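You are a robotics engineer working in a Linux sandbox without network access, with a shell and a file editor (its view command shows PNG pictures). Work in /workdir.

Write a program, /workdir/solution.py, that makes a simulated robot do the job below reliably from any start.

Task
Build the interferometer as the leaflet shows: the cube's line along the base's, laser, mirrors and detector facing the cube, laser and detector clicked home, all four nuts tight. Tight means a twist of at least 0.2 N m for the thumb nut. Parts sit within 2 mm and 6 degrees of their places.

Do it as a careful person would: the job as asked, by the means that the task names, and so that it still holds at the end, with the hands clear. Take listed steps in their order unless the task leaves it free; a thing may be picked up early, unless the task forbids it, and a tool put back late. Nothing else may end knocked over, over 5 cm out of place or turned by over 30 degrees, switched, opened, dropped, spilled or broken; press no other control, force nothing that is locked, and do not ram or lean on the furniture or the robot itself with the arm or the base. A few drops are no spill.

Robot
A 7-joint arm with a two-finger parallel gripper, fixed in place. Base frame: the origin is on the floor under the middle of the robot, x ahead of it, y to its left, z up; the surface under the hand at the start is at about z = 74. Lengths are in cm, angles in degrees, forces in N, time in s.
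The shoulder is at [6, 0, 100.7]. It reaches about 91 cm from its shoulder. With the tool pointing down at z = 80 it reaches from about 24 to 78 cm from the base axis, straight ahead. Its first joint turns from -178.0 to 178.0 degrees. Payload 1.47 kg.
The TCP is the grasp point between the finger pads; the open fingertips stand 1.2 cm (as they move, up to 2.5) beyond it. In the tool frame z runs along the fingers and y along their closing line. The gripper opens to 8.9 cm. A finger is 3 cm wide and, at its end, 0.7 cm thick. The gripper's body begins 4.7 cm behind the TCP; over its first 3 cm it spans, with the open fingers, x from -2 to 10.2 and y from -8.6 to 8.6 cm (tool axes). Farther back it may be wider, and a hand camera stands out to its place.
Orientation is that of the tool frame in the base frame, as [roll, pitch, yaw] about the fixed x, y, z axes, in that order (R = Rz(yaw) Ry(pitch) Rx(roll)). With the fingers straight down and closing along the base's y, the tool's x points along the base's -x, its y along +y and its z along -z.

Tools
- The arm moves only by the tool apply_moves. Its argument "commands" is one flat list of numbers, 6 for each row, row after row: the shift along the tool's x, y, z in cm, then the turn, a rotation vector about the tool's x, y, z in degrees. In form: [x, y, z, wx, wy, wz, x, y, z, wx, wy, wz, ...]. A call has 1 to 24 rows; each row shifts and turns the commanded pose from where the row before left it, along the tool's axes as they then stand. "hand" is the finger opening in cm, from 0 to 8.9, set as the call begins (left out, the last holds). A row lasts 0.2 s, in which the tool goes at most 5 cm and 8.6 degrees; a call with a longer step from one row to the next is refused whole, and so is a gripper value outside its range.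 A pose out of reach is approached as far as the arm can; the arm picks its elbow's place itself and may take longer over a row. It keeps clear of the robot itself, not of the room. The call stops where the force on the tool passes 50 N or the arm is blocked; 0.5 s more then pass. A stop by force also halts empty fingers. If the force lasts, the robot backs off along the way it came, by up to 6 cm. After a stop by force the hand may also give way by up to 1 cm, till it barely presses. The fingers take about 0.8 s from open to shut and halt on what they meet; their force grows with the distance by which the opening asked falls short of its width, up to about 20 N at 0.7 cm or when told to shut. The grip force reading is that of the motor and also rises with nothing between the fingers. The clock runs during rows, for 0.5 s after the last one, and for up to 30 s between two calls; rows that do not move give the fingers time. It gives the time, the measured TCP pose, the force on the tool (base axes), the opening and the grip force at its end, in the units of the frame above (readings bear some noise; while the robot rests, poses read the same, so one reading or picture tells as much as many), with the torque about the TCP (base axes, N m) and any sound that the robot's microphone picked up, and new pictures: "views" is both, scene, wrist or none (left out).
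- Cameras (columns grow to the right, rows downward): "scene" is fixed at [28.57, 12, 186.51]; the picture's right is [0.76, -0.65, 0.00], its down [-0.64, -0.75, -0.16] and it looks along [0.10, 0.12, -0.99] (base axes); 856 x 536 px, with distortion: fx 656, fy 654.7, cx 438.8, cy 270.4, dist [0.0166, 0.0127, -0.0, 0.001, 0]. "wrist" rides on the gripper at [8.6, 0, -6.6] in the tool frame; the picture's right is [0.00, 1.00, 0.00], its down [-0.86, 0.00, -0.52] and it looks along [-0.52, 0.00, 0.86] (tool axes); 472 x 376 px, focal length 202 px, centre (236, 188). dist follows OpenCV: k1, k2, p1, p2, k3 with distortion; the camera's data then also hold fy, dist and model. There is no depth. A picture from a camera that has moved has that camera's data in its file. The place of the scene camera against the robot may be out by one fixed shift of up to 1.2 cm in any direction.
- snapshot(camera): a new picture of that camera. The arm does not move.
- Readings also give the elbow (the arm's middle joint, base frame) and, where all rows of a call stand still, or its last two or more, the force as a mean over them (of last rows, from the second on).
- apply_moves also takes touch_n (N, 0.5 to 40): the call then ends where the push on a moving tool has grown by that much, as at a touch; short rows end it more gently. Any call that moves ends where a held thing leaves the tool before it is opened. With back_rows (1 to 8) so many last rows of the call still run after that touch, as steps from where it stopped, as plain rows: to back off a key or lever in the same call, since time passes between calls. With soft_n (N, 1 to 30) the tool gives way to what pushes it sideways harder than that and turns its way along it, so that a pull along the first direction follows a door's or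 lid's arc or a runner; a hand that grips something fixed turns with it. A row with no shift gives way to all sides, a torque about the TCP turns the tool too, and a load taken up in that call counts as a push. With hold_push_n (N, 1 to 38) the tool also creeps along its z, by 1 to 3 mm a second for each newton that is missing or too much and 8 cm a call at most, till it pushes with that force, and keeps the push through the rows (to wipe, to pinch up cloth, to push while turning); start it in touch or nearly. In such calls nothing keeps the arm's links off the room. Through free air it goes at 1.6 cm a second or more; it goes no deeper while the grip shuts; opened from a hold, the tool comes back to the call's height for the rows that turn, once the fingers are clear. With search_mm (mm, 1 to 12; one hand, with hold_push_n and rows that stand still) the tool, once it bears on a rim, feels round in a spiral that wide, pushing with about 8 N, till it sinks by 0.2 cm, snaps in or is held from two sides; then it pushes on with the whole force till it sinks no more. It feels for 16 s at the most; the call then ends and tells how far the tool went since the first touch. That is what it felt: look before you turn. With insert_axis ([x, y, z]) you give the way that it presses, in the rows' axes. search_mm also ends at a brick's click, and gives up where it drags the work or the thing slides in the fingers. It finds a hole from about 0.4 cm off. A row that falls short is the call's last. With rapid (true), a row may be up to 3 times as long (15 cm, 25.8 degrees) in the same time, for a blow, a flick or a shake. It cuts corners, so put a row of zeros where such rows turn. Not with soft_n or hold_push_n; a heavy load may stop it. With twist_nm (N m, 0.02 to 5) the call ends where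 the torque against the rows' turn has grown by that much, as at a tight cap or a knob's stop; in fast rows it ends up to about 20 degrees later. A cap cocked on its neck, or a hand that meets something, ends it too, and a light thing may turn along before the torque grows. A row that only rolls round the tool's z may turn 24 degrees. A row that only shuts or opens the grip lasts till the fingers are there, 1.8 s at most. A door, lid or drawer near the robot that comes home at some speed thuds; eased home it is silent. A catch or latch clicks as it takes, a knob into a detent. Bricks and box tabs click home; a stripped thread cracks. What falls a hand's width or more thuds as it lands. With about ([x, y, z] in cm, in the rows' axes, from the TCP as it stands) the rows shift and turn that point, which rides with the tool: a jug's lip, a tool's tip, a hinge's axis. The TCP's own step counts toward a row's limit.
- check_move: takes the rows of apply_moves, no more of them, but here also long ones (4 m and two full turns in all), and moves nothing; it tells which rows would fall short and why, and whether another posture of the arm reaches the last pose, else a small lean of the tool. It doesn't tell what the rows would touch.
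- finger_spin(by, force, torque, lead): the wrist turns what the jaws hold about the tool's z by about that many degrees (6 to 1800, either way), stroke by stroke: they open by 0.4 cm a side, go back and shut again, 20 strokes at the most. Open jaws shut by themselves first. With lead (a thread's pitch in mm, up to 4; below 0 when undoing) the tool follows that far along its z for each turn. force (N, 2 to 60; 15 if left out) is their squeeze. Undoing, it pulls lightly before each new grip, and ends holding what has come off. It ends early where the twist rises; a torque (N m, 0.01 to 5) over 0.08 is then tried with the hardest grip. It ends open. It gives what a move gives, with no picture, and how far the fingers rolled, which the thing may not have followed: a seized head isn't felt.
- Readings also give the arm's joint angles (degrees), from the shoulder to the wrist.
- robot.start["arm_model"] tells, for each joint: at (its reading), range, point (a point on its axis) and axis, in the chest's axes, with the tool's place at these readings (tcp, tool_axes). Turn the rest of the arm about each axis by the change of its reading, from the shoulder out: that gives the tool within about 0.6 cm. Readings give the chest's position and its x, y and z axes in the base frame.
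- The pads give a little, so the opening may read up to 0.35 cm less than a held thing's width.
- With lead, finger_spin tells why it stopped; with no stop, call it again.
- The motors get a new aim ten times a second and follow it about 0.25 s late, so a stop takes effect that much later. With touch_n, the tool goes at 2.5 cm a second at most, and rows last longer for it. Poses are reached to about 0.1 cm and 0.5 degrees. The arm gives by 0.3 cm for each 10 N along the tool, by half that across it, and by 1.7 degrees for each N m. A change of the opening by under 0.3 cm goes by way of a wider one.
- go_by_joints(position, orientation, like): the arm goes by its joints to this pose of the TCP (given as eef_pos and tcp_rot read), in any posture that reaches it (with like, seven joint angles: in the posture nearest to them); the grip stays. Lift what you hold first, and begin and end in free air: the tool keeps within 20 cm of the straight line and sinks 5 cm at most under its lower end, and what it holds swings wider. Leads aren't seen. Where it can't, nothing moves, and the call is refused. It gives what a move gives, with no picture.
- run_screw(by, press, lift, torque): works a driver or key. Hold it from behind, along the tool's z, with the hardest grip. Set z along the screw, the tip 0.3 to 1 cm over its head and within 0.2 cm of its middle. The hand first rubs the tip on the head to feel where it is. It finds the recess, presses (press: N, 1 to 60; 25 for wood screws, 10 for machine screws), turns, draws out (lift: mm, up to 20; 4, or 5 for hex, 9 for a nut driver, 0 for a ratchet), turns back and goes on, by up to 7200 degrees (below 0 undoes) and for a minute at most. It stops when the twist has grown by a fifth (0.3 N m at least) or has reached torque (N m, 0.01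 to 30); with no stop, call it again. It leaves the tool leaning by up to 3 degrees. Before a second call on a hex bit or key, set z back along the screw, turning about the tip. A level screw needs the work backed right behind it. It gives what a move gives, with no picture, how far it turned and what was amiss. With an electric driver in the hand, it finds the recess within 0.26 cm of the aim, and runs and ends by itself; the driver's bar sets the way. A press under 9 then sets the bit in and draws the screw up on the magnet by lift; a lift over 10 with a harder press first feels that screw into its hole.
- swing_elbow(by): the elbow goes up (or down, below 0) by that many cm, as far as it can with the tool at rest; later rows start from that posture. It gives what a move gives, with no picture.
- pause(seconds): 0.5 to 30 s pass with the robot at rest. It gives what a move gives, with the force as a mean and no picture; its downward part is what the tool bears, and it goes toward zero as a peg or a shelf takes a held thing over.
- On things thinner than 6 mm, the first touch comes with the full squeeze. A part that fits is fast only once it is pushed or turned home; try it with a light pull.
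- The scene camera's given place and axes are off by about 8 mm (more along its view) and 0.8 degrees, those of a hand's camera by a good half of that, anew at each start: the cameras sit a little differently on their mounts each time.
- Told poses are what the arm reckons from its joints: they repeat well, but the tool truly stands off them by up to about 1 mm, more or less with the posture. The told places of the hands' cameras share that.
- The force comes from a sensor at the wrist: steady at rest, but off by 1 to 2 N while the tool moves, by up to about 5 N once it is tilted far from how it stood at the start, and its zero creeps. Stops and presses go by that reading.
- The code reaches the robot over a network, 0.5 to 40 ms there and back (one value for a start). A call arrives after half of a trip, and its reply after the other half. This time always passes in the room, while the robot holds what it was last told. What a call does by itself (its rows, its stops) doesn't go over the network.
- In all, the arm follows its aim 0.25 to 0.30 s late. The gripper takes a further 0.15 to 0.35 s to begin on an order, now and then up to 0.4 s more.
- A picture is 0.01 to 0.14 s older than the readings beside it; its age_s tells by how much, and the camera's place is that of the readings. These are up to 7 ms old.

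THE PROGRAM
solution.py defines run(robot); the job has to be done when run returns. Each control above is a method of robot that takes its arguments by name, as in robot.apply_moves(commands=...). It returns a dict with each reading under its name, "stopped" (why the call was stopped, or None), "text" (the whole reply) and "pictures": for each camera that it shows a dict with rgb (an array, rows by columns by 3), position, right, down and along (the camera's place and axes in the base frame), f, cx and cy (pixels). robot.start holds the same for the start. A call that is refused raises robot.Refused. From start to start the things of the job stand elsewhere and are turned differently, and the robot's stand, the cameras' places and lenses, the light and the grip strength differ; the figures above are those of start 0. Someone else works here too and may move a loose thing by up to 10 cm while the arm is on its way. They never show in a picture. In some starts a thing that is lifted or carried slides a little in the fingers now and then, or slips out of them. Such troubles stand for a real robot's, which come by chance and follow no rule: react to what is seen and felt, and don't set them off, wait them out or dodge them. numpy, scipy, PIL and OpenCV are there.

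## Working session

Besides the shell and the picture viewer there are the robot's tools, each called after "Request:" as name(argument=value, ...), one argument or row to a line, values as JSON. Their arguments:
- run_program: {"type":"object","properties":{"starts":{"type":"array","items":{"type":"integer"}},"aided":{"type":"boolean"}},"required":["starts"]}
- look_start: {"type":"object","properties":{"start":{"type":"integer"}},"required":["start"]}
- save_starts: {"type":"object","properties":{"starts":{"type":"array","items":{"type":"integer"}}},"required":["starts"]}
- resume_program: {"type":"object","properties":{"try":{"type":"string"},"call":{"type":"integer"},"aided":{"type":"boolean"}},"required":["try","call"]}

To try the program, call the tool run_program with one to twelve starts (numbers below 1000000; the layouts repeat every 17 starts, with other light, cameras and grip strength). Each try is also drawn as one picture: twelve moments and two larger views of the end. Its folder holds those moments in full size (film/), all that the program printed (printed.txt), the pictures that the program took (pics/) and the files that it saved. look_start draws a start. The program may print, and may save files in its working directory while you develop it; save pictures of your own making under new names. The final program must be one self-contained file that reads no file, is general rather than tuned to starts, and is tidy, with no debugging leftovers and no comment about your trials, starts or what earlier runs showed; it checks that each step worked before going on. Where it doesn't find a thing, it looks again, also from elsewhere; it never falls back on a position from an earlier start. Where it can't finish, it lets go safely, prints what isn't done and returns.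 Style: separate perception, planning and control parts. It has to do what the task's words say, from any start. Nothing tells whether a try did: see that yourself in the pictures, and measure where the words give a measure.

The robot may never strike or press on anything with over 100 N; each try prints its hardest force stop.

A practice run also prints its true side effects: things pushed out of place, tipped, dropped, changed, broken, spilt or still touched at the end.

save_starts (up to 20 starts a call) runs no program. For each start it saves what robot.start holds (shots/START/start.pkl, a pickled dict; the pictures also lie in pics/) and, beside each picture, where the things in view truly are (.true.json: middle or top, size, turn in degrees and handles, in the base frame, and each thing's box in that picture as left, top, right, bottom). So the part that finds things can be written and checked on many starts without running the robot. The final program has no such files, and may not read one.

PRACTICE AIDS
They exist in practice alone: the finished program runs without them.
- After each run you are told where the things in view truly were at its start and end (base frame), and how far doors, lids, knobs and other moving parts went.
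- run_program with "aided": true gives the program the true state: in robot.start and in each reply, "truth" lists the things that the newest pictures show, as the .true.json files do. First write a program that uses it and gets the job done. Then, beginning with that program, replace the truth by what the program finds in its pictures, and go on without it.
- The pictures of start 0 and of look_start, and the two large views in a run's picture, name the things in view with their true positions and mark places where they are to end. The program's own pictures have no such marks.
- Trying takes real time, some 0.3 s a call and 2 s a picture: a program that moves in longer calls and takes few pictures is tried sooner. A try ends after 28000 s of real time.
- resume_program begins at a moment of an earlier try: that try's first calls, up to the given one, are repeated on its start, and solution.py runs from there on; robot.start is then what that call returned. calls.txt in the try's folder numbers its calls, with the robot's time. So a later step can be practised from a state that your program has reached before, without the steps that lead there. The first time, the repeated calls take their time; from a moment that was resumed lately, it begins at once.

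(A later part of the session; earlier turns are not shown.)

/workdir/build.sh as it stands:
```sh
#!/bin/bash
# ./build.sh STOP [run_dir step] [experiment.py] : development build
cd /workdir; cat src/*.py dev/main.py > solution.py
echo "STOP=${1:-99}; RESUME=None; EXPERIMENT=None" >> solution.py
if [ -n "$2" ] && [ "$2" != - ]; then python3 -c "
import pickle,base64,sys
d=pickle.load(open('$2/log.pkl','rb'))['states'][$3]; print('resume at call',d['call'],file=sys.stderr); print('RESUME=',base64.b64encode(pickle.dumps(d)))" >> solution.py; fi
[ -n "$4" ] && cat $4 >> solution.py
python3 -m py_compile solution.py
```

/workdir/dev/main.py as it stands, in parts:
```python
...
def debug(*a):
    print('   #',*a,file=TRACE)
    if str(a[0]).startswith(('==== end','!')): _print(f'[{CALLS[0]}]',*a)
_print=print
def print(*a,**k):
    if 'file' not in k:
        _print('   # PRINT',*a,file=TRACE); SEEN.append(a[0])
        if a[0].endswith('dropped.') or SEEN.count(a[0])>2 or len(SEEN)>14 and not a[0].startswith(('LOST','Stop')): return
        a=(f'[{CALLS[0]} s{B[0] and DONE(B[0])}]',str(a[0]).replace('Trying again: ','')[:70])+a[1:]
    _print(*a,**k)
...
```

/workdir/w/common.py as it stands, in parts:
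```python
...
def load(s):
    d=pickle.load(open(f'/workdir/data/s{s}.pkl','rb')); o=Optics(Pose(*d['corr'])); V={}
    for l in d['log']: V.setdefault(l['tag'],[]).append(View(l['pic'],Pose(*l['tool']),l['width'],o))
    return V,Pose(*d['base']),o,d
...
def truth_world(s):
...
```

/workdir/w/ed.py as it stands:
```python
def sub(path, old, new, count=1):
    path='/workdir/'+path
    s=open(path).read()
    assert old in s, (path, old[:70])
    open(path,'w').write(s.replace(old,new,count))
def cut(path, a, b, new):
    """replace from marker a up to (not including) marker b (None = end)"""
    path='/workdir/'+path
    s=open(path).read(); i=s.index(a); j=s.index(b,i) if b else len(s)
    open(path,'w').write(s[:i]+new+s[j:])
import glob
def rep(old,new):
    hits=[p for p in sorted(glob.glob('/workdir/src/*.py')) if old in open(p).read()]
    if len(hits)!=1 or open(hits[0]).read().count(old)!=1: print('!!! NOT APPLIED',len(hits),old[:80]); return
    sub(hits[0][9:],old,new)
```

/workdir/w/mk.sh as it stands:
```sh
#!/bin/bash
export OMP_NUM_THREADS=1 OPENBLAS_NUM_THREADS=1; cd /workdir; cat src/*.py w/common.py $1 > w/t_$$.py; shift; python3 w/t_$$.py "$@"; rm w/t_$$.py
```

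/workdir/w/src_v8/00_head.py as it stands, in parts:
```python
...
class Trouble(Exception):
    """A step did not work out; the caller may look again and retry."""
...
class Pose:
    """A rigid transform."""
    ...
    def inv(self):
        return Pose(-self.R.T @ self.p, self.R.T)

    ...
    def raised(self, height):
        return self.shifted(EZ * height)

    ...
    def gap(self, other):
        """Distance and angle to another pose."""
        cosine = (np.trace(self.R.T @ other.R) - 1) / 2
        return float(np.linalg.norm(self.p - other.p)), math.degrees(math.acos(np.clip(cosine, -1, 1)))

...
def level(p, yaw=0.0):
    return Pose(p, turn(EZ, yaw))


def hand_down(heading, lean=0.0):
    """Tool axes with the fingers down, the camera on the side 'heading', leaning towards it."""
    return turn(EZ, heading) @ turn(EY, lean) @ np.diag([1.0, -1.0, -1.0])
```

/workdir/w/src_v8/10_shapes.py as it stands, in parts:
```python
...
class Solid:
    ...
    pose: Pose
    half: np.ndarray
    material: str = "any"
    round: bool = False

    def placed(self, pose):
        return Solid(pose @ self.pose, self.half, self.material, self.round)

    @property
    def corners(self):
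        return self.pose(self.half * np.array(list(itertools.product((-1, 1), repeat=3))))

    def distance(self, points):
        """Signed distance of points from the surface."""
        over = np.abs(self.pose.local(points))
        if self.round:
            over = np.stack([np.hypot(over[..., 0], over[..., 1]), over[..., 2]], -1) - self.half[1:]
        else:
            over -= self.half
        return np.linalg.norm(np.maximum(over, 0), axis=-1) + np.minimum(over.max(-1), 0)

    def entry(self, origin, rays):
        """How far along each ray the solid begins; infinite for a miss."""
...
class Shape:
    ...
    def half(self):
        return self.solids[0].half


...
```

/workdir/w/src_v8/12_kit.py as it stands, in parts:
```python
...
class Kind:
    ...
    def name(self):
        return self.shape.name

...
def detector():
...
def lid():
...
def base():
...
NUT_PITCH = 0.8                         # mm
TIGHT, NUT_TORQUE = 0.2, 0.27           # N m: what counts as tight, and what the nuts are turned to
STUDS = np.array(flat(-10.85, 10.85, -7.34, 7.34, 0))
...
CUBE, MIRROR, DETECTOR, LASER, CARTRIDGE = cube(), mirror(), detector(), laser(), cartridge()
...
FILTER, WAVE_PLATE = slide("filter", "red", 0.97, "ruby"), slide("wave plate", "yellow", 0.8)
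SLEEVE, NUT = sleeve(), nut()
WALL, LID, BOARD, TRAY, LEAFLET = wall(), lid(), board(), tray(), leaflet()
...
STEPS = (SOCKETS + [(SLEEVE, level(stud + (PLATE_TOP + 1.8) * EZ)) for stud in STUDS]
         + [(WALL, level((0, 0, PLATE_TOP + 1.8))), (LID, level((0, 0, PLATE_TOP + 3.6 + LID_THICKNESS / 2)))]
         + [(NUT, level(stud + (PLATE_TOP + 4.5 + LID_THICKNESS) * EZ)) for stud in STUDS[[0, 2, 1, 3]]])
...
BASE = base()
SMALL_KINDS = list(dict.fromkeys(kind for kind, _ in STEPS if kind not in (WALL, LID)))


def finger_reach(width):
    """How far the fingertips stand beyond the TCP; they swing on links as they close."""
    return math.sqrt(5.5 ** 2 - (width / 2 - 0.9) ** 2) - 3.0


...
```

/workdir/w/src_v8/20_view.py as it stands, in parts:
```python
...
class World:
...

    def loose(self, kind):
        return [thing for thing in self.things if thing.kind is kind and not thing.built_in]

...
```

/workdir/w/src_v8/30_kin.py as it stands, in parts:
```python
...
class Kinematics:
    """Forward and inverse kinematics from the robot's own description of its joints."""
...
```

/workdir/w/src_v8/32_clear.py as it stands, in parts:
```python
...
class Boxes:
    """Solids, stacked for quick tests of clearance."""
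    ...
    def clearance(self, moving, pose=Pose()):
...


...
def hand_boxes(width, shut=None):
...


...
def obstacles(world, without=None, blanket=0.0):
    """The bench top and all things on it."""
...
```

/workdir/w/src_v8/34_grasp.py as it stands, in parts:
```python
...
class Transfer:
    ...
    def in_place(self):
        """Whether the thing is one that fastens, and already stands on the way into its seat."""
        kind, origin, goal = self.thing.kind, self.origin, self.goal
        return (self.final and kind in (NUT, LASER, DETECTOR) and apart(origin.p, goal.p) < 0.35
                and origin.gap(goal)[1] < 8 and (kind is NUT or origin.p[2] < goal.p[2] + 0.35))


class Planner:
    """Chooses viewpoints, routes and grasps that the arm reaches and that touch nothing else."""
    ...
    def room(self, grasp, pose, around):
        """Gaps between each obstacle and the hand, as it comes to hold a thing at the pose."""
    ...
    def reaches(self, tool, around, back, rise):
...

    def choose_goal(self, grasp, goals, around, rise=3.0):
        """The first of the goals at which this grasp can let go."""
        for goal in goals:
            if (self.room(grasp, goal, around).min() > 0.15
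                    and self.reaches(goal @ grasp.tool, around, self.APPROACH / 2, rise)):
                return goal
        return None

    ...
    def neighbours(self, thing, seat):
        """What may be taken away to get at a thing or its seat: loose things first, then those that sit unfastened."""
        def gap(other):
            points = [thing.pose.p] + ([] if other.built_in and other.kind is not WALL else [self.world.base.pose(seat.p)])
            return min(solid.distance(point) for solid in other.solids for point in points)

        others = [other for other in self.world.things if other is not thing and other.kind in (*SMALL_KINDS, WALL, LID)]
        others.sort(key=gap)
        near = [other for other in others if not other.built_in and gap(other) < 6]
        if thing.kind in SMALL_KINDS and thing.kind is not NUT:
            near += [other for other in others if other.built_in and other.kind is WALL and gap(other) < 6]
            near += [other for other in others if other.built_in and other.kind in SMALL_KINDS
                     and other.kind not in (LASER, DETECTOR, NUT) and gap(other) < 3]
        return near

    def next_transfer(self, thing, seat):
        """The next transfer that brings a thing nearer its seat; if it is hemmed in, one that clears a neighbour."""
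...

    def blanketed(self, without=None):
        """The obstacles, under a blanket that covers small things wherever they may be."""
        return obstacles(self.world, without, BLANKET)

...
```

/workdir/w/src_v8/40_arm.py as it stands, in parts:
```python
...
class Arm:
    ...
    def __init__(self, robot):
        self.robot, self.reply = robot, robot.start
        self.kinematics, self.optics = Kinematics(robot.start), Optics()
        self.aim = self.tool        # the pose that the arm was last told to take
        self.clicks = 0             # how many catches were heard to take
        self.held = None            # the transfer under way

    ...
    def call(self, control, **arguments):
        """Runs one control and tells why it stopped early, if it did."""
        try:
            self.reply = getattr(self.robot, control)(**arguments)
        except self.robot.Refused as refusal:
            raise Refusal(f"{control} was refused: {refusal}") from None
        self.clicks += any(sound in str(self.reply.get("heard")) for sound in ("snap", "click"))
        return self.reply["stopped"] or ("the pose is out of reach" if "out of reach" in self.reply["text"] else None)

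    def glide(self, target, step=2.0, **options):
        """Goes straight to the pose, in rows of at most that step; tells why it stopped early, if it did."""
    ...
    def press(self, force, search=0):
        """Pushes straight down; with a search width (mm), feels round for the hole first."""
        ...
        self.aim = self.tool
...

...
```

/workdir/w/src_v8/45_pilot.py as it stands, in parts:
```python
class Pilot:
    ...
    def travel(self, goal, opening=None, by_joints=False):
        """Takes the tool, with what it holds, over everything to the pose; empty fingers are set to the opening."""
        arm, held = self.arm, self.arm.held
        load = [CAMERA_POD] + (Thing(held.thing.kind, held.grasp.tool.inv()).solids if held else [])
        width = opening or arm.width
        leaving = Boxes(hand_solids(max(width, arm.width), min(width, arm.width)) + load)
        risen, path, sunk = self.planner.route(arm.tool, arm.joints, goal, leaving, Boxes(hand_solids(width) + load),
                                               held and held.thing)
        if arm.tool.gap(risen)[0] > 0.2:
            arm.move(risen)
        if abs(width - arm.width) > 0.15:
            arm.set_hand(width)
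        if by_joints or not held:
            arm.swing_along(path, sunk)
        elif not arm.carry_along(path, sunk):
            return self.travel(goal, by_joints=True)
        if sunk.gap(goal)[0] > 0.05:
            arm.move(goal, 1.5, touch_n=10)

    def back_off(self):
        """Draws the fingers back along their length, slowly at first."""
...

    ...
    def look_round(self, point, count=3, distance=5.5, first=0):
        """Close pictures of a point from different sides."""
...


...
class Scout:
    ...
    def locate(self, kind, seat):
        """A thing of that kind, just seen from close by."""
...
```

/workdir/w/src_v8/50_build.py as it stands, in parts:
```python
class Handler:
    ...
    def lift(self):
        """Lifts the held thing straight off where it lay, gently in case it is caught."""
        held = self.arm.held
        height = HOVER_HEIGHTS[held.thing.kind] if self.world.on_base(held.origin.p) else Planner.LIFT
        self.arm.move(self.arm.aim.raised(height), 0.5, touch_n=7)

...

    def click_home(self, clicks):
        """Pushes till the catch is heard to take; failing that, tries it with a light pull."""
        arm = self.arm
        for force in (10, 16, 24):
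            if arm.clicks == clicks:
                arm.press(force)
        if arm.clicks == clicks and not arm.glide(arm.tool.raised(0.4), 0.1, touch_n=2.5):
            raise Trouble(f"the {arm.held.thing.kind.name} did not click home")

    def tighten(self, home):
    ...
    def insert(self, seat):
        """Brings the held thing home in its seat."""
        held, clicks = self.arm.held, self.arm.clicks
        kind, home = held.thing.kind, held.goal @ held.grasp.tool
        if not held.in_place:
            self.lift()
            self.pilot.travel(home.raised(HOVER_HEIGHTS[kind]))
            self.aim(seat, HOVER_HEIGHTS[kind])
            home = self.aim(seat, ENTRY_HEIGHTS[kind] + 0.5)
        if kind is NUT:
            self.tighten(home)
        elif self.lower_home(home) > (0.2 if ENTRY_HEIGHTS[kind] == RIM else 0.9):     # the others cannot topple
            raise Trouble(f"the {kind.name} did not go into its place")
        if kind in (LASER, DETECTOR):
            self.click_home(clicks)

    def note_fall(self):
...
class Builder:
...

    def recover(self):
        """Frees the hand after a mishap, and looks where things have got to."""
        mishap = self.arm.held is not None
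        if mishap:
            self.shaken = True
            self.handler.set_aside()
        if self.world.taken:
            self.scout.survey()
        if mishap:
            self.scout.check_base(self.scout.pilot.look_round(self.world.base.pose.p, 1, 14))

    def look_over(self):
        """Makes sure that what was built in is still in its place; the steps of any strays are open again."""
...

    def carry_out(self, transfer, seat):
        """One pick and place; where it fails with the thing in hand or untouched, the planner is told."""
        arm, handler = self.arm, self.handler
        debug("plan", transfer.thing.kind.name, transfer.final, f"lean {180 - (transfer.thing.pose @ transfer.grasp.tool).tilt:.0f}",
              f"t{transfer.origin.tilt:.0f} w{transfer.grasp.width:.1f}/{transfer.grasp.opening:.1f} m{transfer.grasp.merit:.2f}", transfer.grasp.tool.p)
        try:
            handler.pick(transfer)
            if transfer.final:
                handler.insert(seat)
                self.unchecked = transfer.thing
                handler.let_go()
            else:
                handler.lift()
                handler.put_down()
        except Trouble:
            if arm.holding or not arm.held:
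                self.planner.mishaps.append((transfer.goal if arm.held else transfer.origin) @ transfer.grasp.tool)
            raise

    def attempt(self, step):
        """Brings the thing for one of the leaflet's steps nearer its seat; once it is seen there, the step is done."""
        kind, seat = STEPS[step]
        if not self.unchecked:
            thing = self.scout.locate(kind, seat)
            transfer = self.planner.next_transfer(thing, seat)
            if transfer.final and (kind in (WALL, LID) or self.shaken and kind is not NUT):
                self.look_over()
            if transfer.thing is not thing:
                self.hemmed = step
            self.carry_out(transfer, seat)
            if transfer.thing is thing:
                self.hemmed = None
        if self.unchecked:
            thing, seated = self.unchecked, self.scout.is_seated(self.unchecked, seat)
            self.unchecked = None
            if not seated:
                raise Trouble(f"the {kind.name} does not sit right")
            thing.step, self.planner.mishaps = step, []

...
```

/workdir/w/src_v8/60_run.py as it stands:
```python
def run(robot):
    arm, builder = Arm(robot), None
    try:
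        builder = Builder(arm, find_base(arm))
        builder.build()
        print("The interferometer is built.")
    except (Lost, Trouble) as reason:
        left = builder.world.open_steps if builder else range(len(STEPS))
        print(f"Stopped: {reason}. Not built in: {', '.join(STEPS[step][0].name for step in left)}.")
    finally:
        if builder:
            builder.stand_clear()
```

```bash
cd /workdir && PYTHONPATH=w python3 - <<'EOF'
from ed import *
rep('''        self.clicks = 0             # how many catches were heard to take
''','''        self.catches = 0            # how many catches hold, going by their sounds
''')
rep('''        self.clicks += any(sound in str(self.reply.get("heard")) for sound in ("snap", "click"))
''','''        heard = str(self.reply.get("heard"))
        self.catches += heard.count("snap") + heard.count("click") - heard.count("pop")
''')
rep('''        width = opening or arm.width
''','''        width = arm.width if opening is None else opening
''')
rep('''    def click_home(self, clicks):
        """Pushes till the catch is heard to take; failing that, tries it with a light pull."""
        arm = self.arm
        for force in (10, 16, 24):
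            if arm.clicks == clicks:
                arm.press(force)
        if arm.clicks == clicks and not arm.glide(arm.tool.raised(0.4), 0.1, touch_n=2.5):
            raise Trouble(f"the {arm.held.thing.kind.name} did not click home")
''','''    def click_home(self):
        """Pushes the held thing till its catch has been heard to take; failing that, tries it with a light pull."""
        arm, wanted = self.arm, len(self.world.clicked) + 1
        for force in CLICK_FORCES:
            arm.press(force)
            if arm.catches >= wanted:
                return
        if not arm.glide(arm.tool.raised(0.4), 0.1, touch_n=2.5):
            raise Trouble(f"the {arm.held.thing.kind.name} did not click home")
        arm.press(CLICK_FORCES[0])
        arm.catches = wanted

    def push_home(self, thing, force):
        """Presses on a thing that stands in its socket, with the shut fingertips."""
        arm, tool = self.arm, self.planner.pushing(thing)
        self.pilot.travel(tool.raised(1.5), 0)
        if arm.glide(tool.raised(-0.6), 0.1, touch_n=3) and arm.tool.gap(tool)[0] < 0.45:
            arm.press(force)
        debug("pushed", arm.tool.p - tool.p, arm.catches)
        self.pilot.back_off()
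''')
rep('''        held, clicks = self.arm.held, self.arm.clicks
''','''        held = self.arm.held
''')
rep('''        if kind in (LASER, DETECTOR):
            self.click_home(clicks)
''','''        if kind in CLICKING_KINDS:
            self.click_home()
''')
rep('''        return (self.final and kind in (NUT, LASER, DETECTOR) and apart''','''        return (self.final and kind in (NUT, *CLICKING_KINDS) and apart''')
rep('''and other.kind not in (LASER, DETECTOR, NUT) and gap''','''and other.kind not in (NUT, *CLICKING_KINDS) and gap''')
rep('''SMALL_KINDS = list(dict.fromkeys(kind for kind, _ in STEPS if kind not in (WALL, LID)))
''','''SMALL_KINDS = list(dict.fromkeys(kind for kind, _ in STEPS if kind not in (WALL, LID)))
CLICKING_KINDS = (DETECTOR, LASER)
''')
rep('''TIGHT, NUT_TORQUE = 0.2, 0.27 ''','''CLICK_FORCES = (10, 16, 24)             # N, tried in turn on a part that clicks home
TIGHT, NUT_TORQUE = 0.2, 0.27 ''')
rep('''    def loose(self, kind):
''','''    @property
    def clicked(self):
        """The built-in parts that a catch should hold."""
        return [thing for thing in self.things if thing.built_in and thing.kind in CLICKING_KINDS]

    def loose(self, kind):
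''')
rep('''    def blanketed(self, without=None):
''','''    def pushing(self, thing):
        """A pose of the tool with the shut fingertips on top of a thing."""
        around, top = obstacles(self.world, thing), thing.pose.raised(thing.kind.half[2] + finger_reach(0))
        for heading in thing.pose.yaw + np.array([90, -90, 0, 180]):
            tool = Pose(top.p, hand_down(heading))
            if around.clearance(hand_boxes(0), tool) > 0.2 and self.reaches(tool, around, self.APPROACH / 2, 0):
                return tool
        raise Trouble(f"no way to press on the {thing.kind.name}")

    def blanketed(self, without=None):
''')
rep('''    def carry_out(self, transfer, seat):
''','''    def refasten(self):
        """After a catch was heard to let go, presses the parts that click home till it is heard to take again."""
        print("A catch has let go; pressing the parts home again.")
        self.look_over()
        for force, part in itertools.product(CLICK_FORCES, self.world.clicked):
            self.handler.push_home(part, force)
            if not self.unlatched:
                return
        for part in self.world.clicked:
            part.step = None
        self.arm.catches = 0
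        raise Trouble("the catch did not take")

    def carry_out(self, transfer, seat):
''')
rep('''    def recover(self):
''','''    @property
    def unlatched(self):
        """Whether fewer catches hold than should."""
        return self.arm.catches < len(self.world.clicked)

    def recover(self):
''')
rep('''        if not self.unchecked:
            thing = self.scout.locate(kind, seat)
''','''        if not self.unchecked:
            if self.unlatched and kind is not NUT:
                self.refasten()
            thing = self.scout.locate(kind, seat)
''')
rep('''        print("The interferometer is built.")
''','''        print("Not done: a catch has let go under the lid." if builder.unlatched else "The interferometer is built.")
''')
EOF
grep -n "clicks" src/*.py dev/*.py; grep -n "class Solid" -A25 src/10_shapes.py; grep -n "^def block" -A6 src/*.py; grep -B6 -A3 "glide<click_home" runs/019_start107/trace.txt | cut -c1-330; ls w/*.py
```

```text
src/12_kit.py:183:CLICK_FORCES = (10, 16, 24)             # N, tried in turn on a part that clicks home
45:class Solid:
46-    """A box, or an upright cylinder if round; for clearances and for what hides what."""
47-    pose: Pose
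48-    half: np.ndarray
49-    material: str = "any"
50-    round: bool = False
51-
52-    def placed(self, pose):
53-        return Solid(pose @ self.pose, self.half, self.material, self.round)
54-
55-    @property
56-    def corners(self):
57-        return self.pose(self.half * np.array(list(itertools.product((-1, 1), repeat=3))))
58-
59-    def distance(self, points):
60-        """Signed distance of points from the surface."""
61-        over = np.abs(self.pose.local(points))
62-        if self.round:
63-            over = np.stack([np.hypot(over[..., 0], over[..., 1]), over[..., 2]], -1) - self.half[1:]
64-        else:
65-            over -= self.half
66-        return np.linalg.norm(np.maximum(over, 0), axis=-1) + np.minimum(over.max(-1), 0)
67-
68-    def entry(self, origin, rays):
69-        """How far along each ray the solid begins; infinite for a miss."""
70-        o, d = self.pose.local(origin), rays @ self.pose.R + 1e-9
src/10_shapes.py:81:def block(low, high, material="any"):
src/10_shapes.py-82-    low, high = np.array(low, float), np.array(high, float)
src/10_shapes.py-83-    return Solid(Pose((low + high) / 2), np.abs(high - low) / 2, material)
src/10_shapes.py-84-
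src/10_shapes.py-85-
src/10_shapes.py-86-def midpoints(length, step):
src/10_shapes.py-87-    n = max(1, round(length / step))
209 354 press<click_home<insert {'hold_push_n': 10, 'insert_axis': [-0.001745328365898309, 0.00174532570761188, 0.9999969538288952]} 3 [42.06, 38.04, 78.81] e [0.07, 0.09, -0.86] [0.1, 0.0, -0.1] F [-0.3, -0.87, 3.21] [-0.15, 0.12, -0.01] w 2.05 J4 116 
210 355 glide<press<click_home {'touch_n': 0.5} 3 [42.07, 38.04, 78.82] e [0.01, 0.0, 0.31] [0.0, 0.1, -0.1] F [0.4, -0.1, 0.9] [-0.02, 0.07, 0.0] w 2.0 J4 116 stopped in row 2: the force on the tool changed by as much as was asked; the commanded pose now lies on the row's line, as far along as the tool got
211 356 press<click_home<insert {'hold_push_n': 16, 'insert_axis': [-0.001745328365898309, 0.00174532570761188, 0.9999969538288952]} 3 [42.1, 38.09, 78.8] e [0.04, 0.05, -0.02] [0.0, 0.0, 0.0] F [-2.53, -3.48, 13.69] [-0.3, 0.26, -0.03] w 2.12 J4 115 
212 357 glide<press<click_home {'touch_n': 0.5} 3 [42.1, 38.09, 78.82] e [0.0, 0.0, 0.32] [0.0, 0.1, -0.1] F [0.3, -0.4, 0.8] [0.0, 0.08, -0.02] w 2.0 J4 116 stopped in row 2: the force on the tool changed by as much as was asked; the commanded pose now lies on the row's line, as far along as the tool got
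213 358 press<click_home<insert {'hold_push_n': 24, 'insert_axis': [-0.001745328365898309, 0.00174532570761188, 0.9999969538288952]} 3 [42.16, 38.11, 78.78] e [0.06, 0.02, -0.04] [0.1, -0.1, 0.0] F [-3.59, -4.23, 17.09] [-0.5, 0.35, -0.02] w 2.15 J4 115 
214 360 glide<press<click_home {'touch_n': 0.5} 3 [42.05, 38.04, 78.83] e [-0.11, -0.07, 0.35] [0.1, -0.0, -0.0] F [-0.1, -0.3, 1.1] [0.08, 0.08, 0.0] w 2.0 J4 115 stopped in row 2: the force on the tool changed by as much as was asked; the commanded pose now lies on the row's line, as far along as the tool got
215 361 glide<click_home<insert {'touch_n': 2.5} 5 [41.83, 37.88, 79.17] e [-0.22, -0.16, -0.06] [-0.1, 0.0, 0.0] F [0.6, 0.1, -0.4] [0.0, 0.08, -0.01] w 2.0 J4 116 
   # PRINT Trying again: the laser did not click home.
216 362 set_hand<set_aside<recover {'hand': 0.0} 1 [41.83, 37.88, 79.17] e [-0.22, -0.16, -0.06] [-0.1, 0.0, 0.0] F [0.5, -0.03, -0.33] [0.02, 0.06, -0.02] w 0.0 J4 116 
217 364 glide<note_fall<set_aside  8 [41.87, 37.92, 86.99] e [0.04, 0.04, 0.05] [0.0, 0.0, 0.0] F [0.6, -0.2, -0.4] [0.05, 0.08, -0.02] w 0.0 J4 113 
w/a1.py
w/a2.py
w/a3.py
w/an1.py
w/cal0.py
w/cal1.py
w/cal2.py
w/common.py
w/crops.py
w/d233.py
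w/d242.py
w/d242b.py
w/d242c.py
w/d242d.py
w/d242e.py
w/d_fp.py
w/dots.py
w/ed.py
w/edges.py
w/final.py
w/final_candidate.py
w/findbase.py
w/geo.py
w/kin0.py
w/leaf.py
w/lib0.py
w/logv.py
w/mont.py
w/p1.py
w/sheet.py
w/t.py
w/t1.py
w/t2.py
w/t_big.py
w/t_fuzz.py
w/t_plan.py
w/t_pop.py
w/t_rest.py
w/t_seat.py
w/t_small.py
w/t_survey.py
w/truth.py
```

```bash
cd /workdir && PYTHONPATH=w python3 - <<'EOF'
from ed import *
rep('''        """The first of the goals at which this grasp can let go."""
        for goal in goals:
            if (self.room(grasp, goal, around).min() > 0.15
''','''        """The first of the goals at which this grasp can let go, well clear of the detector: a nudge undoes its catch."""
        detectors = [Boxes(thing.solids) for thing in self.world.clicked if thing.kind is DETECTOR]
        for goal in goals:
            if (self.room(grasp, goal, around).min() > 0.15
                    and all(detector.clearance(grasp.hand, goal @ grasp.tool) > 0.55 for detector in detectors)
''')
EOF
cat w/t_fuzz.py; cat w/t_plan.py | head -50
```

```text
# planner on crossed layouts: the things of layout a about the base (and robot stand) of layout b
rnd=np.random.default_rng(int(sys.argv[1]))
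for n in range(int(sys.argv[2])):
    a,b=map(int,rnd.choice(17,2,replace=False)); W=truth_world(a); Wb=truth_world(b); T=level(Wb.base.pose.p,Wb.base.pose.yaw)@level(W.base.pose.p,W.base.pose.yaw).inv()
    for t in W.things: t.pose=T@t.pose
    W.outline=T(np.c_[W.outline,np.zeros(len(W.outline))])[:,:2]; W.table+=T.p[2]
    P=Planner(Kinematics(load(b)[3]['start']),W); out=[]; t0=time.time(); R=lambda th:'%s r%.0f t%.0f'%(th.kind.name,np.hypot(*th.pose.p[:2]),th.pose.tilt)
    for n,(kind,seat) in enumerate(STEPS):
        for it in range(6):
            if not W.loose(kind): out.append('NONE '+kind.name); break
            th=min(W.loose(kind),key=lambda t:apart(t.pose.p,W.base.pose(seat.p))) if it==0 else th
            try: P.viewpoints(th.pose.p,3,5.5 if kind in SMALL_KINDS else 14 if kind is WALL else 10); tr=P.next_transfer(th,seat)
            except Trouble as e: out.append('FAIL '+R(th)+' '+str(e)[:8]); W.things.remove(th); break
            if tr.thing is not th: out.append('clear '+tr.thing.kind.name+' for '+R(th))
            tr.thing.pose=tr.goal; tr.thing.step=None
            if tr.final: th.step=n; break
        else: out.append('LOOP '+R(th))
    print(a,b,round(time.time()-t0),' | '.join(out),flush=True)
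for s in map(int,sys.argv[1:]):
    W=truth_world(s); P=Planner(Kinematics(load(s)[3]['start']),W); out=[]; t0=time.time()
    for n,(kind,seat) in enumerate(STEPS):
        for it in range(4):
            if not W.loose(kind): out.append('NONE '+kind.name); break
            th=min(W.loose(kind),key=lambda t:t.pose.tilt) if it==0 else th; t=time.time()
            try: tr=P.next_transfer(th,seat)
            except Trouble as e: out.append('FAIL '+kind.name+str(W.base.pose.local(th.pose.p).round(0))); W.things.remove(th); break
            tool=tr.thing.pose@tr.grasp.tool; ln=180-tool.tilt; ar=obstacles(W,tr.thing); g=P.room(tr.grasp,tr.thing.pose,ar)[ar.top>tr.thing.pose.p[2]-tr.thing.kind.rest_height(tr.thing.pose.R)+0.25].min()
            if not tr.final or ln>20 or g<0.3 or tr.grasp.merit<0.3 or time.time()-t>5: out.append(f'{tr.thing.kind.name[:4]} {tr.thing.pose.tilt:.0f}>{tr.goal.tilt:.0f} l{ln:.0f} m{tr.grasp.merit:.1f} {time.time()-t:.0f}s')
            tr.thing.pose=tr.goal
            if tr.final: th.step=n; break
        else: out.append('LOOP '+kind.name)
    print(s,round(time.time()-t0),' | '.join(out),flush=True)
```

```bash
cd /workdir && cat > w/t_wall.py <<'EOF'
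# wall and filter grasps with the berth round the detector, on own and crossed layouts; and the fingertip pushes
rnd=np.random.default_rng(int(sys.argv[1]))
pairs=[(a,a) for a in range(int(sys.argv[1]),17,2)]+[tuple(map(int,rnd.choice(17,2,replace=False))) for _ in range(6)]
for a,b in pairs:
    W=truth_world(a); Wb=truth_world(b); T=level(Wb.base.pose.p,Wb.base.pose.yaw)@level(W.base.pose.p,W.base.pose.yaw).inv()
    for t in W.things: t.pose=T@t.pose
    W.outline=T(np.c_[W.outline,np.zeros(len(W.outline))])[:,:2]; W.table+=T.p[2]
    P=Planner(Kinematics(load(b)[3]['start']),W); out=[]; t0=time.time()
    for n,(kind,seat) in enumerate(STEPS[:15]):
        if not W.loose(kind): continue
        th=W.loose(kind)[0]
        if kind in (WALL,FILTER):
            for it in range(5):
                try: tr=P.next_transfer(th,seat)
                except Trouble as e: out.append('FAIL '+kind.name); break
                tr.thing.pose=tr.goal
                if tr.final:
                    Tl=W.base.pose.inv()@tr.goal@tr.grasp.tool
                    out.append(f'{kind.name} it{it} {Tl.p[:2].round(1)} l{180-Tl.tilt:.0f} w{tr.grasp.width:.1f}/{tr.grasp.opening:.1f} m{tr.grasp.merit:.1f}'); break
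        th.pose=W.base.pose@seat; th.step=n
    for th in W.clicked:
        try: t=P.pushing(th); out.append(f'push {th.kind.name[:3]} {(t.yaw-th.pose.yaw)%360:.0f}')
        except Trouble as e: out.append('NOPUSH '+th.kind.name)
    print(a,b,round(time.time()-t0),' | '.join(out),flush=True)
EOF
(w/mk.sh w/t_wall.py 0 > w/o0.txt 2>&1 &  w/mk.sh w/t_wall.py 1 > w/o1.txt 2>&1; wait); cat w/o0.txt w/o1.txt
```

```text
0 0 7 filter it2 [ 2.6 -3.3] l0 w2.4/3.4 m1.3 | wall it0 [-0.5  7.7] l0 w0.4/1.4 m1.0 | push las 90 | push det 90
2 2 1 filter it0 [ 2.6 -3.3] l0 w2.4/3.4 m1.3 | wall it0 [-0.5  7.7] l0 w0.4/1.4 m1.0 | push las 90 | push det 90
4 4 1 filter it0 [ 2.6 -3.3] l0 w2.4/3.4 m1.3 | wall it0 [-0.2  7.7] l24 w0.4/1.4 m0.3 | push las 90 | push det 90
6 6 1 filter it0 [ 2.6 -3.3] l0 w2.4/3.4 m1.3 | wall it0 [-0.5  7.7] l0 w0.4/1.4 m1.0 | push las 90 | push det 90
8 8 1 filter it1 [ 2.6 -3.3] l0 w2.4/3.4 m1.3 | wall it0 [-0.5  7.7] l0 w0.4/1.4 m1.0 | push las 90 | push det 90
10 10 1 filter it0 [ 2.6 -3.3] l0 w2.4/3.4 m1.3 | wall it0 [-0.5  7.7] l0 w0.4/1.4 m1.0 | push las 90 | push det 90
12 12 1 filter it0 [ 2.6 -3.3] l0 w2.4/3.4 m1.3 | wall it0 [-0.5  7.7] l0 w0.4/1.4 m1.0 | push las 90 | push det 90
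14 14 8 filter it2 [ 2.6 -3.3] l0 w2.4/3.4 m1.3 | wall it0 [-0.5  7.7] l0 w0.4/1.4 m1.0 | push las 90 | push det 90
16 16 1 filter it0 [ 2.6 -3.3] l0 w2.4/3.4 m1.2 | wall it0 [-0.5  7.7] l0 w0.4/1.4 m1.0 | push las 90 | push det 90
13 10 1 filter it0 [ 2.6 -3.3] l0 w2.4/3.4 m1.3 | wall it0 [-0.5  7.7] l0 w0.4/1.4 m1.0 | push las 90 | push det 90
5 4 1 filter it0 [ 2.6 -3.3] l0 w2.4/3.4 m1.3 | wall it0 [-0.5  7.7] l0 w0.4/1.4 m1.0 | push las 90 | push det 90
0 1 6 filter it2 [ 2.6 -3.3] l0 w2.4/3.4 m1.3 | wall it0 [-0.5  7.7] l0 w0.4/1.4 m1.0 | push las 90 | push det 90
13 11 1 filter it0 [ 2.6 -3.3] l0 w2.4/3.4 m1.3 | wall it0 [-0.5  7.7] l0 w0.4/1.4 m1.0 | push las 90 | push det 90
8 10 1 filter it1 [ 2.6 -3.3] l0 w2.4/3.4 m1.3 | wall it0 [-0.9  7.7] l12 w0.4/1.4 m0.8 | push las 90 | push det 90
11 10 1 filter it0 [ 2.6 -3.3] l0 w2.4/3.4 m1.3 | wall it0 [-0.5  7.7] l0 w0.4/1.4 m1.0 | push las 90 | push det 90
1 1 1 filter it0 [ 2.6 -3.3] l0 w2.4/3.4 m1.3 | wall it0 [-0.3  7.7] l12 w0.4/1.4 m0.9 | push las 90 | push det 90
3 3 1 filter it0 [ 2.6 -3.3] l0 w2.4/3.4 m1.3 | wall it0 [-0.5  7.7] l0 w0.4/1.4 m1.0 | push las 90 | push det 90
5 5 1 filter it0 [ 2.6 -3.3] l0 w2.4/3.4 m1.3 | wall it0 [-0.5  7.7] l0 w0.4/1.4 m1.0 | push las 90 | push det 90
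7 7 2 filter it0 [ 2.6 -3.3] l0 w2.4/3.4 m1.3 | wall it0 [-1.8 -7.7] l24 w0.4/1.4 m-0.5 | push las 90 | push det 90
9 9 1 filter it0 [ 2.6 -3.3] l0 w2.4/3.4 m1.3 | wall it0 [-0.5  7.7] l0 w0.4/1.4 m1.0 | push las 90 | push det 90
11 11 1 filter it0 [ 2.6 -3.3] l0 w2.4/3.4 m1.3 | wall it0 [-0.5  7.7] l0 w0.4/1.4 m1.0 | push las 90 | push det 90
13 13 1 filter it0 [ 2.6 -3.3] l0 w2.4/3.4 m1.3 | wall it0 [-0.5  7.7] l0 w0.4/1.4 m1.0 | push las 90 | push det 90
15 15 1 filter it0 [ 2.6 -3.3] l0 w2.4/3.4 m1.3 | wall it0 [-0.5  7.7] l0 w0.4/1.4 m1.0 | push las 90 | push det 90
7 8 1 filter it0 [ 2.6 -3.3] l0 w2.4/3.4 m1.3 | wall it0 [-0.5  7.7] l0 w0.4/1.4 m1.0 | push las 90 | push det 90
0 15 8 filter it2 [ 2.6 -3.3] l0 w2.4/3.4 m1.3 | wall it0 [-0.5  7.7] l0 w0.4/1.4 m1.0 | push las 90 | push det 90
16 13 1 filter it0 [ 2.6 -3.3] l0 w2.4/3.4 m1.2 | wall it0 [-0.5  7.7] l0 w0.4/1.4 m1.0 | push las 90 | push det 90
14 4 11 filter it2 [ 2.6 -3.3] l0 w2.4/3.4 m1.3 | wall it0 [-0.5  7.7] l0 w0.4/1.4 m1.0 | push las 90 | push det 90
14 4 10 filter it2 [ 2.6 -3.3] l0 w2.4/3.4 m1.3 | wall it0 [-0.5  7.7] l0 w0.4/1.4 m1.0 | push las 90 | push det 90
6 10 1 filter it0 [ 2.6 -3.3] l0 w2.4/3.4 m1.3 | wall it0 [-0.5  7.7] l0 w0.4/1.4 m1.0 | push las 90 | push det 90
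```

```bash
cd /workdir && cat > dev/exp_pop.py <<'EOF'

def EXPERIMENT(b):
    a=b.arm; a.catches=1
    def show(tag):
        b.scout.pilot.look_round(b.world.base.pose.p,1,14)
        _print(tag,[{k:v for k,v in t.items() if k in('name','centre','yaw','tilt','foot_top_z')} for t in a.reply.get('truth',[]) if t['name'].startswith(('laser','detector'))])
    show('before')
    b.refasten(); _print('catches',a.catches)
    show('after')
    for part in b.world.clicked:
        b.handler.push_home(part,16); _print(part.kind.name,a.catches)
    show('again')
EOF
./build.sh 99 runs/022_start209 15 dev/exp_pop.py
```

```text
resume at call 650
```

Request:
resume_program(
  try="022_start209",
  call=650,
  aided=true,
)

```text
start 209: the program ran to its end; ended at 1226 s after 35 calls; force stops 0; side effects: none; picture: runs/026_start209/film.png
truly, at the start (base frame, cm): beam splitter cube middle [13.4, 35.8, 75.1], turned -65.0 degrees; aperture slide middle [9.8, 63.7, 75.4], turned -101.0 degrees; lens slide middle [35.7, 41.6, 75.2], turned -55.0 degrees; mirror mount middle [17.4, 67.6, 75.4], turned -75.0 degrees; mirror mount middle [33.7, 26.6, 75.4], turned 23.0 degrees; wave plate slide middle [29.7, 32.5, 74.4], turned -47.0 degrees; filter slide middle [7.2, 54.3, 75.4], turned -110.0 degrees; housing wall middle [32.4, 62.8, 75.8], turned 130.0 degrees; clear lid middle [71.1, 16.6, 75.3], turned -45.0 degrees; corner sleeve middle [51.3, 6.0, 76.2], turned -56.0 degrees; corner sleeve middle [42.2, 19.3, 75.8], turned -140.0 degrees; corner sleeve middle [48.7, 8.5, 76.2], turned -13.0 degrees; corner sleeve middle [55.6, -6.3, 75.8], turned 40.0 degrees; laser module middle [38.3, 23.3, 75.3], turned 150.0 degrees; detector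 module middle [33.4, 20.8, 75.4], turned 138.0 degrees; thumb nut middle [38.1, 16.5, 74.7], turned -148.0 degrees
truly, at the end (base frame, cm): beam splitter cube middle [48.9, 31.0, 76.9], turned -45.0 degrees; aperture slide middle [44.2, 35.7, 77.2], turned 135.0 degrees; lens slide middle [46.0, 33.9, 77.2], turned -46.0 degrees; mirror mount middle [53.1, 35.3, 77.2], turned 45.0 degrees; mirror mount middle [52.4, 27.5, 77.2], turned -45.0 degrees; wave plate slide middle [51.0, 33.2, 77.2], turned -135.0 degrees; filter slide middle [46.5, 28.7, 77.2], turned 45.0 degrees; drying cartridge middle [46.4, 40.1, 77.1], turned 39.0 degrees; housing wall middle [47.0, 32.9, 77.2], turned 135.0 degrees; clear lid middle [71.1, 16.6, 75.3], turned -45.0 degrees; corner sleeve middle [59.9, 30.4, 77.2], turned -173.0 degrees; corner sleeve middle [34.2, 35.4, 77.2], turned -123.0 degrees; corner sleeve middle [49.5, 20.1, 77.2], turned -126.0 degrees; corner sleeve middle [44.6, 45.7, 77.2], turned 54.0 degrees; laser module middle [41.9, 38.0, 77.1], turned -45.0 degrees; detector module middle [44.7, 26.9, 77.2], turned -45.0 degrees
before [{'name': 'laser module', 'centre': [41.9, 38.0, 77.1], 'yaw': -45.0, 'tilt': 0, 'foot_top_z': [75.8, 78.4]}, {'name': 'detector module', 'centre': [44.7, 26.9, 77.3], 'yaw': -45.0, 'tilt': 0, 'foot_top_z': [75.9, 78.7]}]
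[652 s15] A catch has let go; pressing the parts home again.
catches 2
after [{'name': 'laser module', 'centre': [41.9, 38.0, 77.1], 'yaw': -45.0, 'tilt': 0, 'foot_top_z': [75.8, 78.4]}, {'name': 'detector module', 'centre': [44.7, 26.9, 77.2], 'yaw': -45.0, 'tilt': 0, 'foot_top_z': [75.8, 78.6]}]
detector 2
laser 2
again [{'name': 'laser module', 'centre': [41.9, 38.0, 77.1], 'yaw': -45.0, 'tilt': 0, 'foot_top_z': [75.8, 78.4]}, {'name': 'detector module', 'centre': [44.7, 26.9, 77.2], 'yaw': -45.0, 'tilt': 0, 'foot_top_z': [75.8, 78.6]}]
[685] ==== end done 15 t 1226 real 820 MB 217
```

```bash
cd /workdir; grep -v "^   # \(base\|seat\)" runs/026_start209/trace.txt | cut -c1-260 | sed -n 8,40p
```

```text
657 1174 swing_to<swing_along<travel  0 [46.98, 32.87, 89.19] e [-0.03, -0.0, 0.02] [-0.0, 0.1, -150.0] F [-0.6, 0.0, 0.1] [0.02, -0.05, -0.01] w 8.84 J4 111 
658 1175 look<look<look_from {'views': 'wrist'} 1 [46.98, 32.88, 89.2] e [-0.03, 0.01, 0.03] [-0.1, -0.0, 0.0] F [-0.57, -0.02, 0.01] [0.0, -0.04, -0.01] w 8.84 J4 111 
659 1181 set_hand<travel<push_home {'hand': 0.0} 1 [46.97, 32.88, 89.2] e [-0.04, 0.01, 0.03] [-0.1, -0.0, 0.0] F [-0.57, 0.02, -0.08] [0.0, -0.07, -0.01] w 0.0 J4 111 
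660 1182 swing_to<swing_along<travel  0 [44.54, 26.78, 82.45] e [-2.47, -6.09, -6.72] [0.0, 0.1, 54.3] F [-0.6, 0.0, -0.2] [0.02, -0.05, -0.02] w 0.0 J4 128 
661 1186 glide<push_home<refasten {'touch_n': 3} 21 [44.59, 26.82, 81.17] e [0.03, 0.01, 0.78] [0.1, 0.1, -0.0] F [-0.7, -0.1, 0.1] [0.04, -0.07, -0.01] w 0.0 J4 128 heard: snap | stopped in row 17: the force on the tool changed by as much as was asked; the co
662 1188 press<push_home<refasten {'hold_push_n': 10, 'insert_axis': [-0.001745328365898309, 0.0017453257076118802, 0.9999969538288952]} 3 [44.61, 26.84, 81.12] e [0.05, 0.03, -0.05] [-0.1, 0.1, -0.0] F [-4.06, -2.33, 9.73] [-0.05, 0.08, -0.01] w 0.0 J4 128 
663 1188 glide<press<push_home {'touch_n': 0.5} 3 [44.6, 26.83, 81.13] e [-0.01, -0.01, 0.31] [0.2, -0.0, 0.0] F [-0.5, -0.3, 0.5] [0.0, -0.02, -0.01] w 0.0 J4 128 stopped in row 2: the force on the tool changed by as much as was asked; the commanded pose now 
   # pushed [0.04 0.02 0.14] 2
664 1190 glide<move<back_off  4 [44.57, 26.8, 83.08] e [-0.04, -0.04, -0.05] [0.1, -0.0, 0.0] F [-0.4, -0.1, 0.0] [0.04, -0.03, -0.02] w 0.0 J4 127 
665 1191 glide<back_off<push_home  1 [44.53, 26.76, 85.05] e [-0.08, -0.07, -0.08] [0.2, -0.0, 0.0] F [-0.3, 0.1, 0.2] [-0.01, -0.01, -0.01] w 0.0 J4 126 
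666 1193 set_hand<travel<look_from {'hand': 8.8} 1 [44.56, 26.77, 85.07] e [-0.05, -0.06, -0.06] [0.1, -0.0, 0.0] F [-0.27, 0.07, 0.07] [0.0, 0.0, -0.01] w 8.77 J4 126 
667 1195 swing_to<swing_along<travel  0 [47.06, 32.84, 89.77] e [2.45, 6.01, 4.64] [-0.0, -0.2, 95.8] F [-0.1, -0.1, 0.0] [0.03, 0.01, -0.01] w 8.77 J4 110 
668 1196 look<look<look_from {'views': 'wrist'} 1 [47.05, 32.84, 89.76] e [0.04, -0.03, -0.01] [-0.0, 0.0, -0.2] F [-0.1, 0.0, 0.0] [0.0, 0.01, -0.01] w 8.77 J4 110 
669 1198 set_hand<travel<push_home {'hand': 0.0} 1 [47.05, 32.83, 89.76] e [0.04, -0.04, -0.01] [-0.0, 0.0, -0.2] F [-0.13, -0.01, 0.0] [-0.01, 0.01, -0.01] w 0.0 J4 110 
670 1201 swing_to<swing_along<travel  0 [44.53, 26.77, 82.45] e [-2.48, -6.1, -7.32] [-0.0, -0.2, -95.8] F [-0.3, 0.0, 0.0] [0.02, -0.01, -0.01] w 0.0 J4 128 
671 1204 glide<push_home<EXPERIMENT {'touch_n': 3} 21 [44.58, 26.81, 81.1] e [0.02, 0.0, 0.71] [0.1, -0.1, 0.2] F [-0.2, -0.2, 0.4] [0.04, 0.0, -0.02] w 0.0 J4 128 stopped in row 16: the force on the tool changed by as much as was asked; the commanded pose now
672 1206 press<push_home<EXPERIMENT {'hold_push_n': 16, 'insert_axis': [0.0017453283658983086, 0.00174532570761188, 0.9999969538288953]} 3 [44.6, 26.83, 81.09] e [0.04, 0.02, -0.01] [0.1, 0.0, 0.1] F [-6.4, -4.47, 15.23] [-0.07, 0.22, 0.0] w 0.0 J4 128 
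673 1207 glide<press<push_home {'touch_n': 0.5} 3 [44.59, 26.83, 81.1] e [-0.01, 0.0, 0.31] [0.0, -0.1, 0.1] F [-0.5, -0.2, 0.8] [0.0, 0.0, 0.0] w 0.0 J4 128 stopped in row 3: the force on the tool changed by as much as was asked; the commanded pose now lies o
   # pushed [0.03 0.02 0.11] 2
674 1208 glide<move<back_off  4 [44.56, 26.84, 83.02] e [-0.04, 0.01, -0.08] [0.0, -0.1, 0.1] F [-0.1, -0.2, 0.1] [0.05, 0.02, -0.01] w 0.0 J4 127 
675 1209 glide<back_off<push_home  1 [44.48, 26.77, 85.01] e [-0.12, -0.06, -0.09] [0.0, -0.1, 0.1] F [-0.4, 0.1, 0.1] [-0.01, -0.01, -0.01] w 0.0 J4 126 
676 1212 swing_to<swing_along<travel  0 [41.96, 38.02, 82.26] e [-2.64, 11.19, -2.84] [-0.2, 0.0, 90.0] F [-0.1, -0.3, 0.0] [0.06, 0.01, 0.0] w 0.0 J4 115 
677 1216 glide<push_home<EXPERIMENT {'touch_n': 3} 21 [41.99, 38.0, 80.89] e [0.03, 0.0, 0.7] [-0.1, -0.0, 0.1] F [-0.5, -0.3, 0.8] [0.04, 0.0, 0.0] w 0.0 J4 116 stopped in row 17: the force on the tool changed by as much as was asked; the commanded pose now l
678 1217 press<push_home<EXPERIMENT {'hold_push_n': 16, 'insert_axis': [-0.0, -0.0017453283658983227, 0.9999984769132876]} 3 [42.0, 38.02, 80.89] e [0.04, 0.02, 0.0] [-0.1, -0.0, 0.1] F [-5.62, -5.79, 14.63] [-0.15, 0.19, 0.0] w 0.0 J4 115 
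679 1218 glide<press<push_home {'touch_n': 0.5} 3 [42.01, 38.01, 80.89] e [0.01, -0.01, 0.3] [0.0, 0.0, 0.0] F [-0.5, -0.8, 0.7] [0.06, 0.01, -0.01] w 0.0 J4 115 stopped in row 3: the force on the tool changed by as much as was asked; the commanded pose now li
   # pushed [0.05 0.01 0.1 ] 2
680 1219 glide<move<back_off  4 [42.0, 37.99, 82.9] e [0.0, -0.03, 0.01] [0.0, 0.0, 0.0] F [-0.2, 0.0, -0.1] [0.01, 0.01, -0.02] w 0.0 J4 115 
681 1220 glide<back_off<push_home  1 [41.95, 37.94, 84.88] e [-0.05, -0.08, -0.01] [0.0, 0.0, 0.0] F [0.0, -0.5, 0.0] [0.08, 0.05, -0.01] w 0.0 J4 114 
682 1222 set_hand<travel<look_from {'hand': 8.8} 1 [41.96, 37.98, 84.89] e [-0.04, -0.04, 0.0] [0.0, 0.0, 0.0] F [-0.11, -0.23, -0.06] [0.04, 0.03, -0.02] w 8.77 J4 114 
683 1223 swing_to<swing_along<travel  0 [47.07, 32.85, 89.87] e [5.07, -5.17, 4.98] [-0.0, -0.0, 5.8] F [0.1, -0.4, 0.5] [0.05, 0.03, -0.01] w 8.77 J4 110 
684 1224 look<look<look_from {'views': 'wrist'} 1 [47.03, 32.87, 89.75] e [0.02, 0.0, -0.02] [-0.1, 0.0, -0.1] F [-0.12, -0.2, 0.15] [0.05, 0.04, -0.01] w 8.77 J4 110 
685 1226 glide<stand_clear<run  6 [46.97, 32.84, 99.99] e [-0.06, -0.03, 0.02] [0.0, -0.0, 0.0] F [-0.3, -0.4, -0.2] [0.09, -0.01, -0.04] w 8.77 J4 100 
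   # ==== end done 15 t 1226 real 820 MB 217
```

```bash
cd /workdir && PYTHONPATH=w python3 - <<'EOF'
from ed import *
rep('''        arm, tool = self.arm, self.planner.pushing(thing)
        self.pilot.travel(tool.raised(1.5), 0)
        if arm.glide(tool.raised(-0.6), 0.1, touch_n=3) and arm.tool.gap(tool)[0] < 0.45:
            arm.press(force)
''','''        arm, tool, catches = self.arm, self.planner.pushing(thing), self.arm.catches
        self.pilot.travel(tool.raised(1.5), 0)
        touched = arm.glide(tool.raised(-0.6), 0.1, touch_n=3) and arm.tool.gap(tool)[0] < 0.45
        if touched and arm.catches == catches:
            arm.press(force)
''')
EOF
rm -rf w/src_v9; cp -r src w/src_v9; ./build.sh 99; tail -2 solution.py; python3 w/final.py w/final_candidate.py; df -h /workdir | tail -1
```

```text
    pickle.dump(dict(log=LOG,states=STATES),open('log.pkl','wb')); TRACE.close()
STOP=99; RESUME=None; EXPERIMENT=None
undefined set()
2658 lines; over 125: [] max 124
/dev/vda        252G   15G   67G  18% /
```

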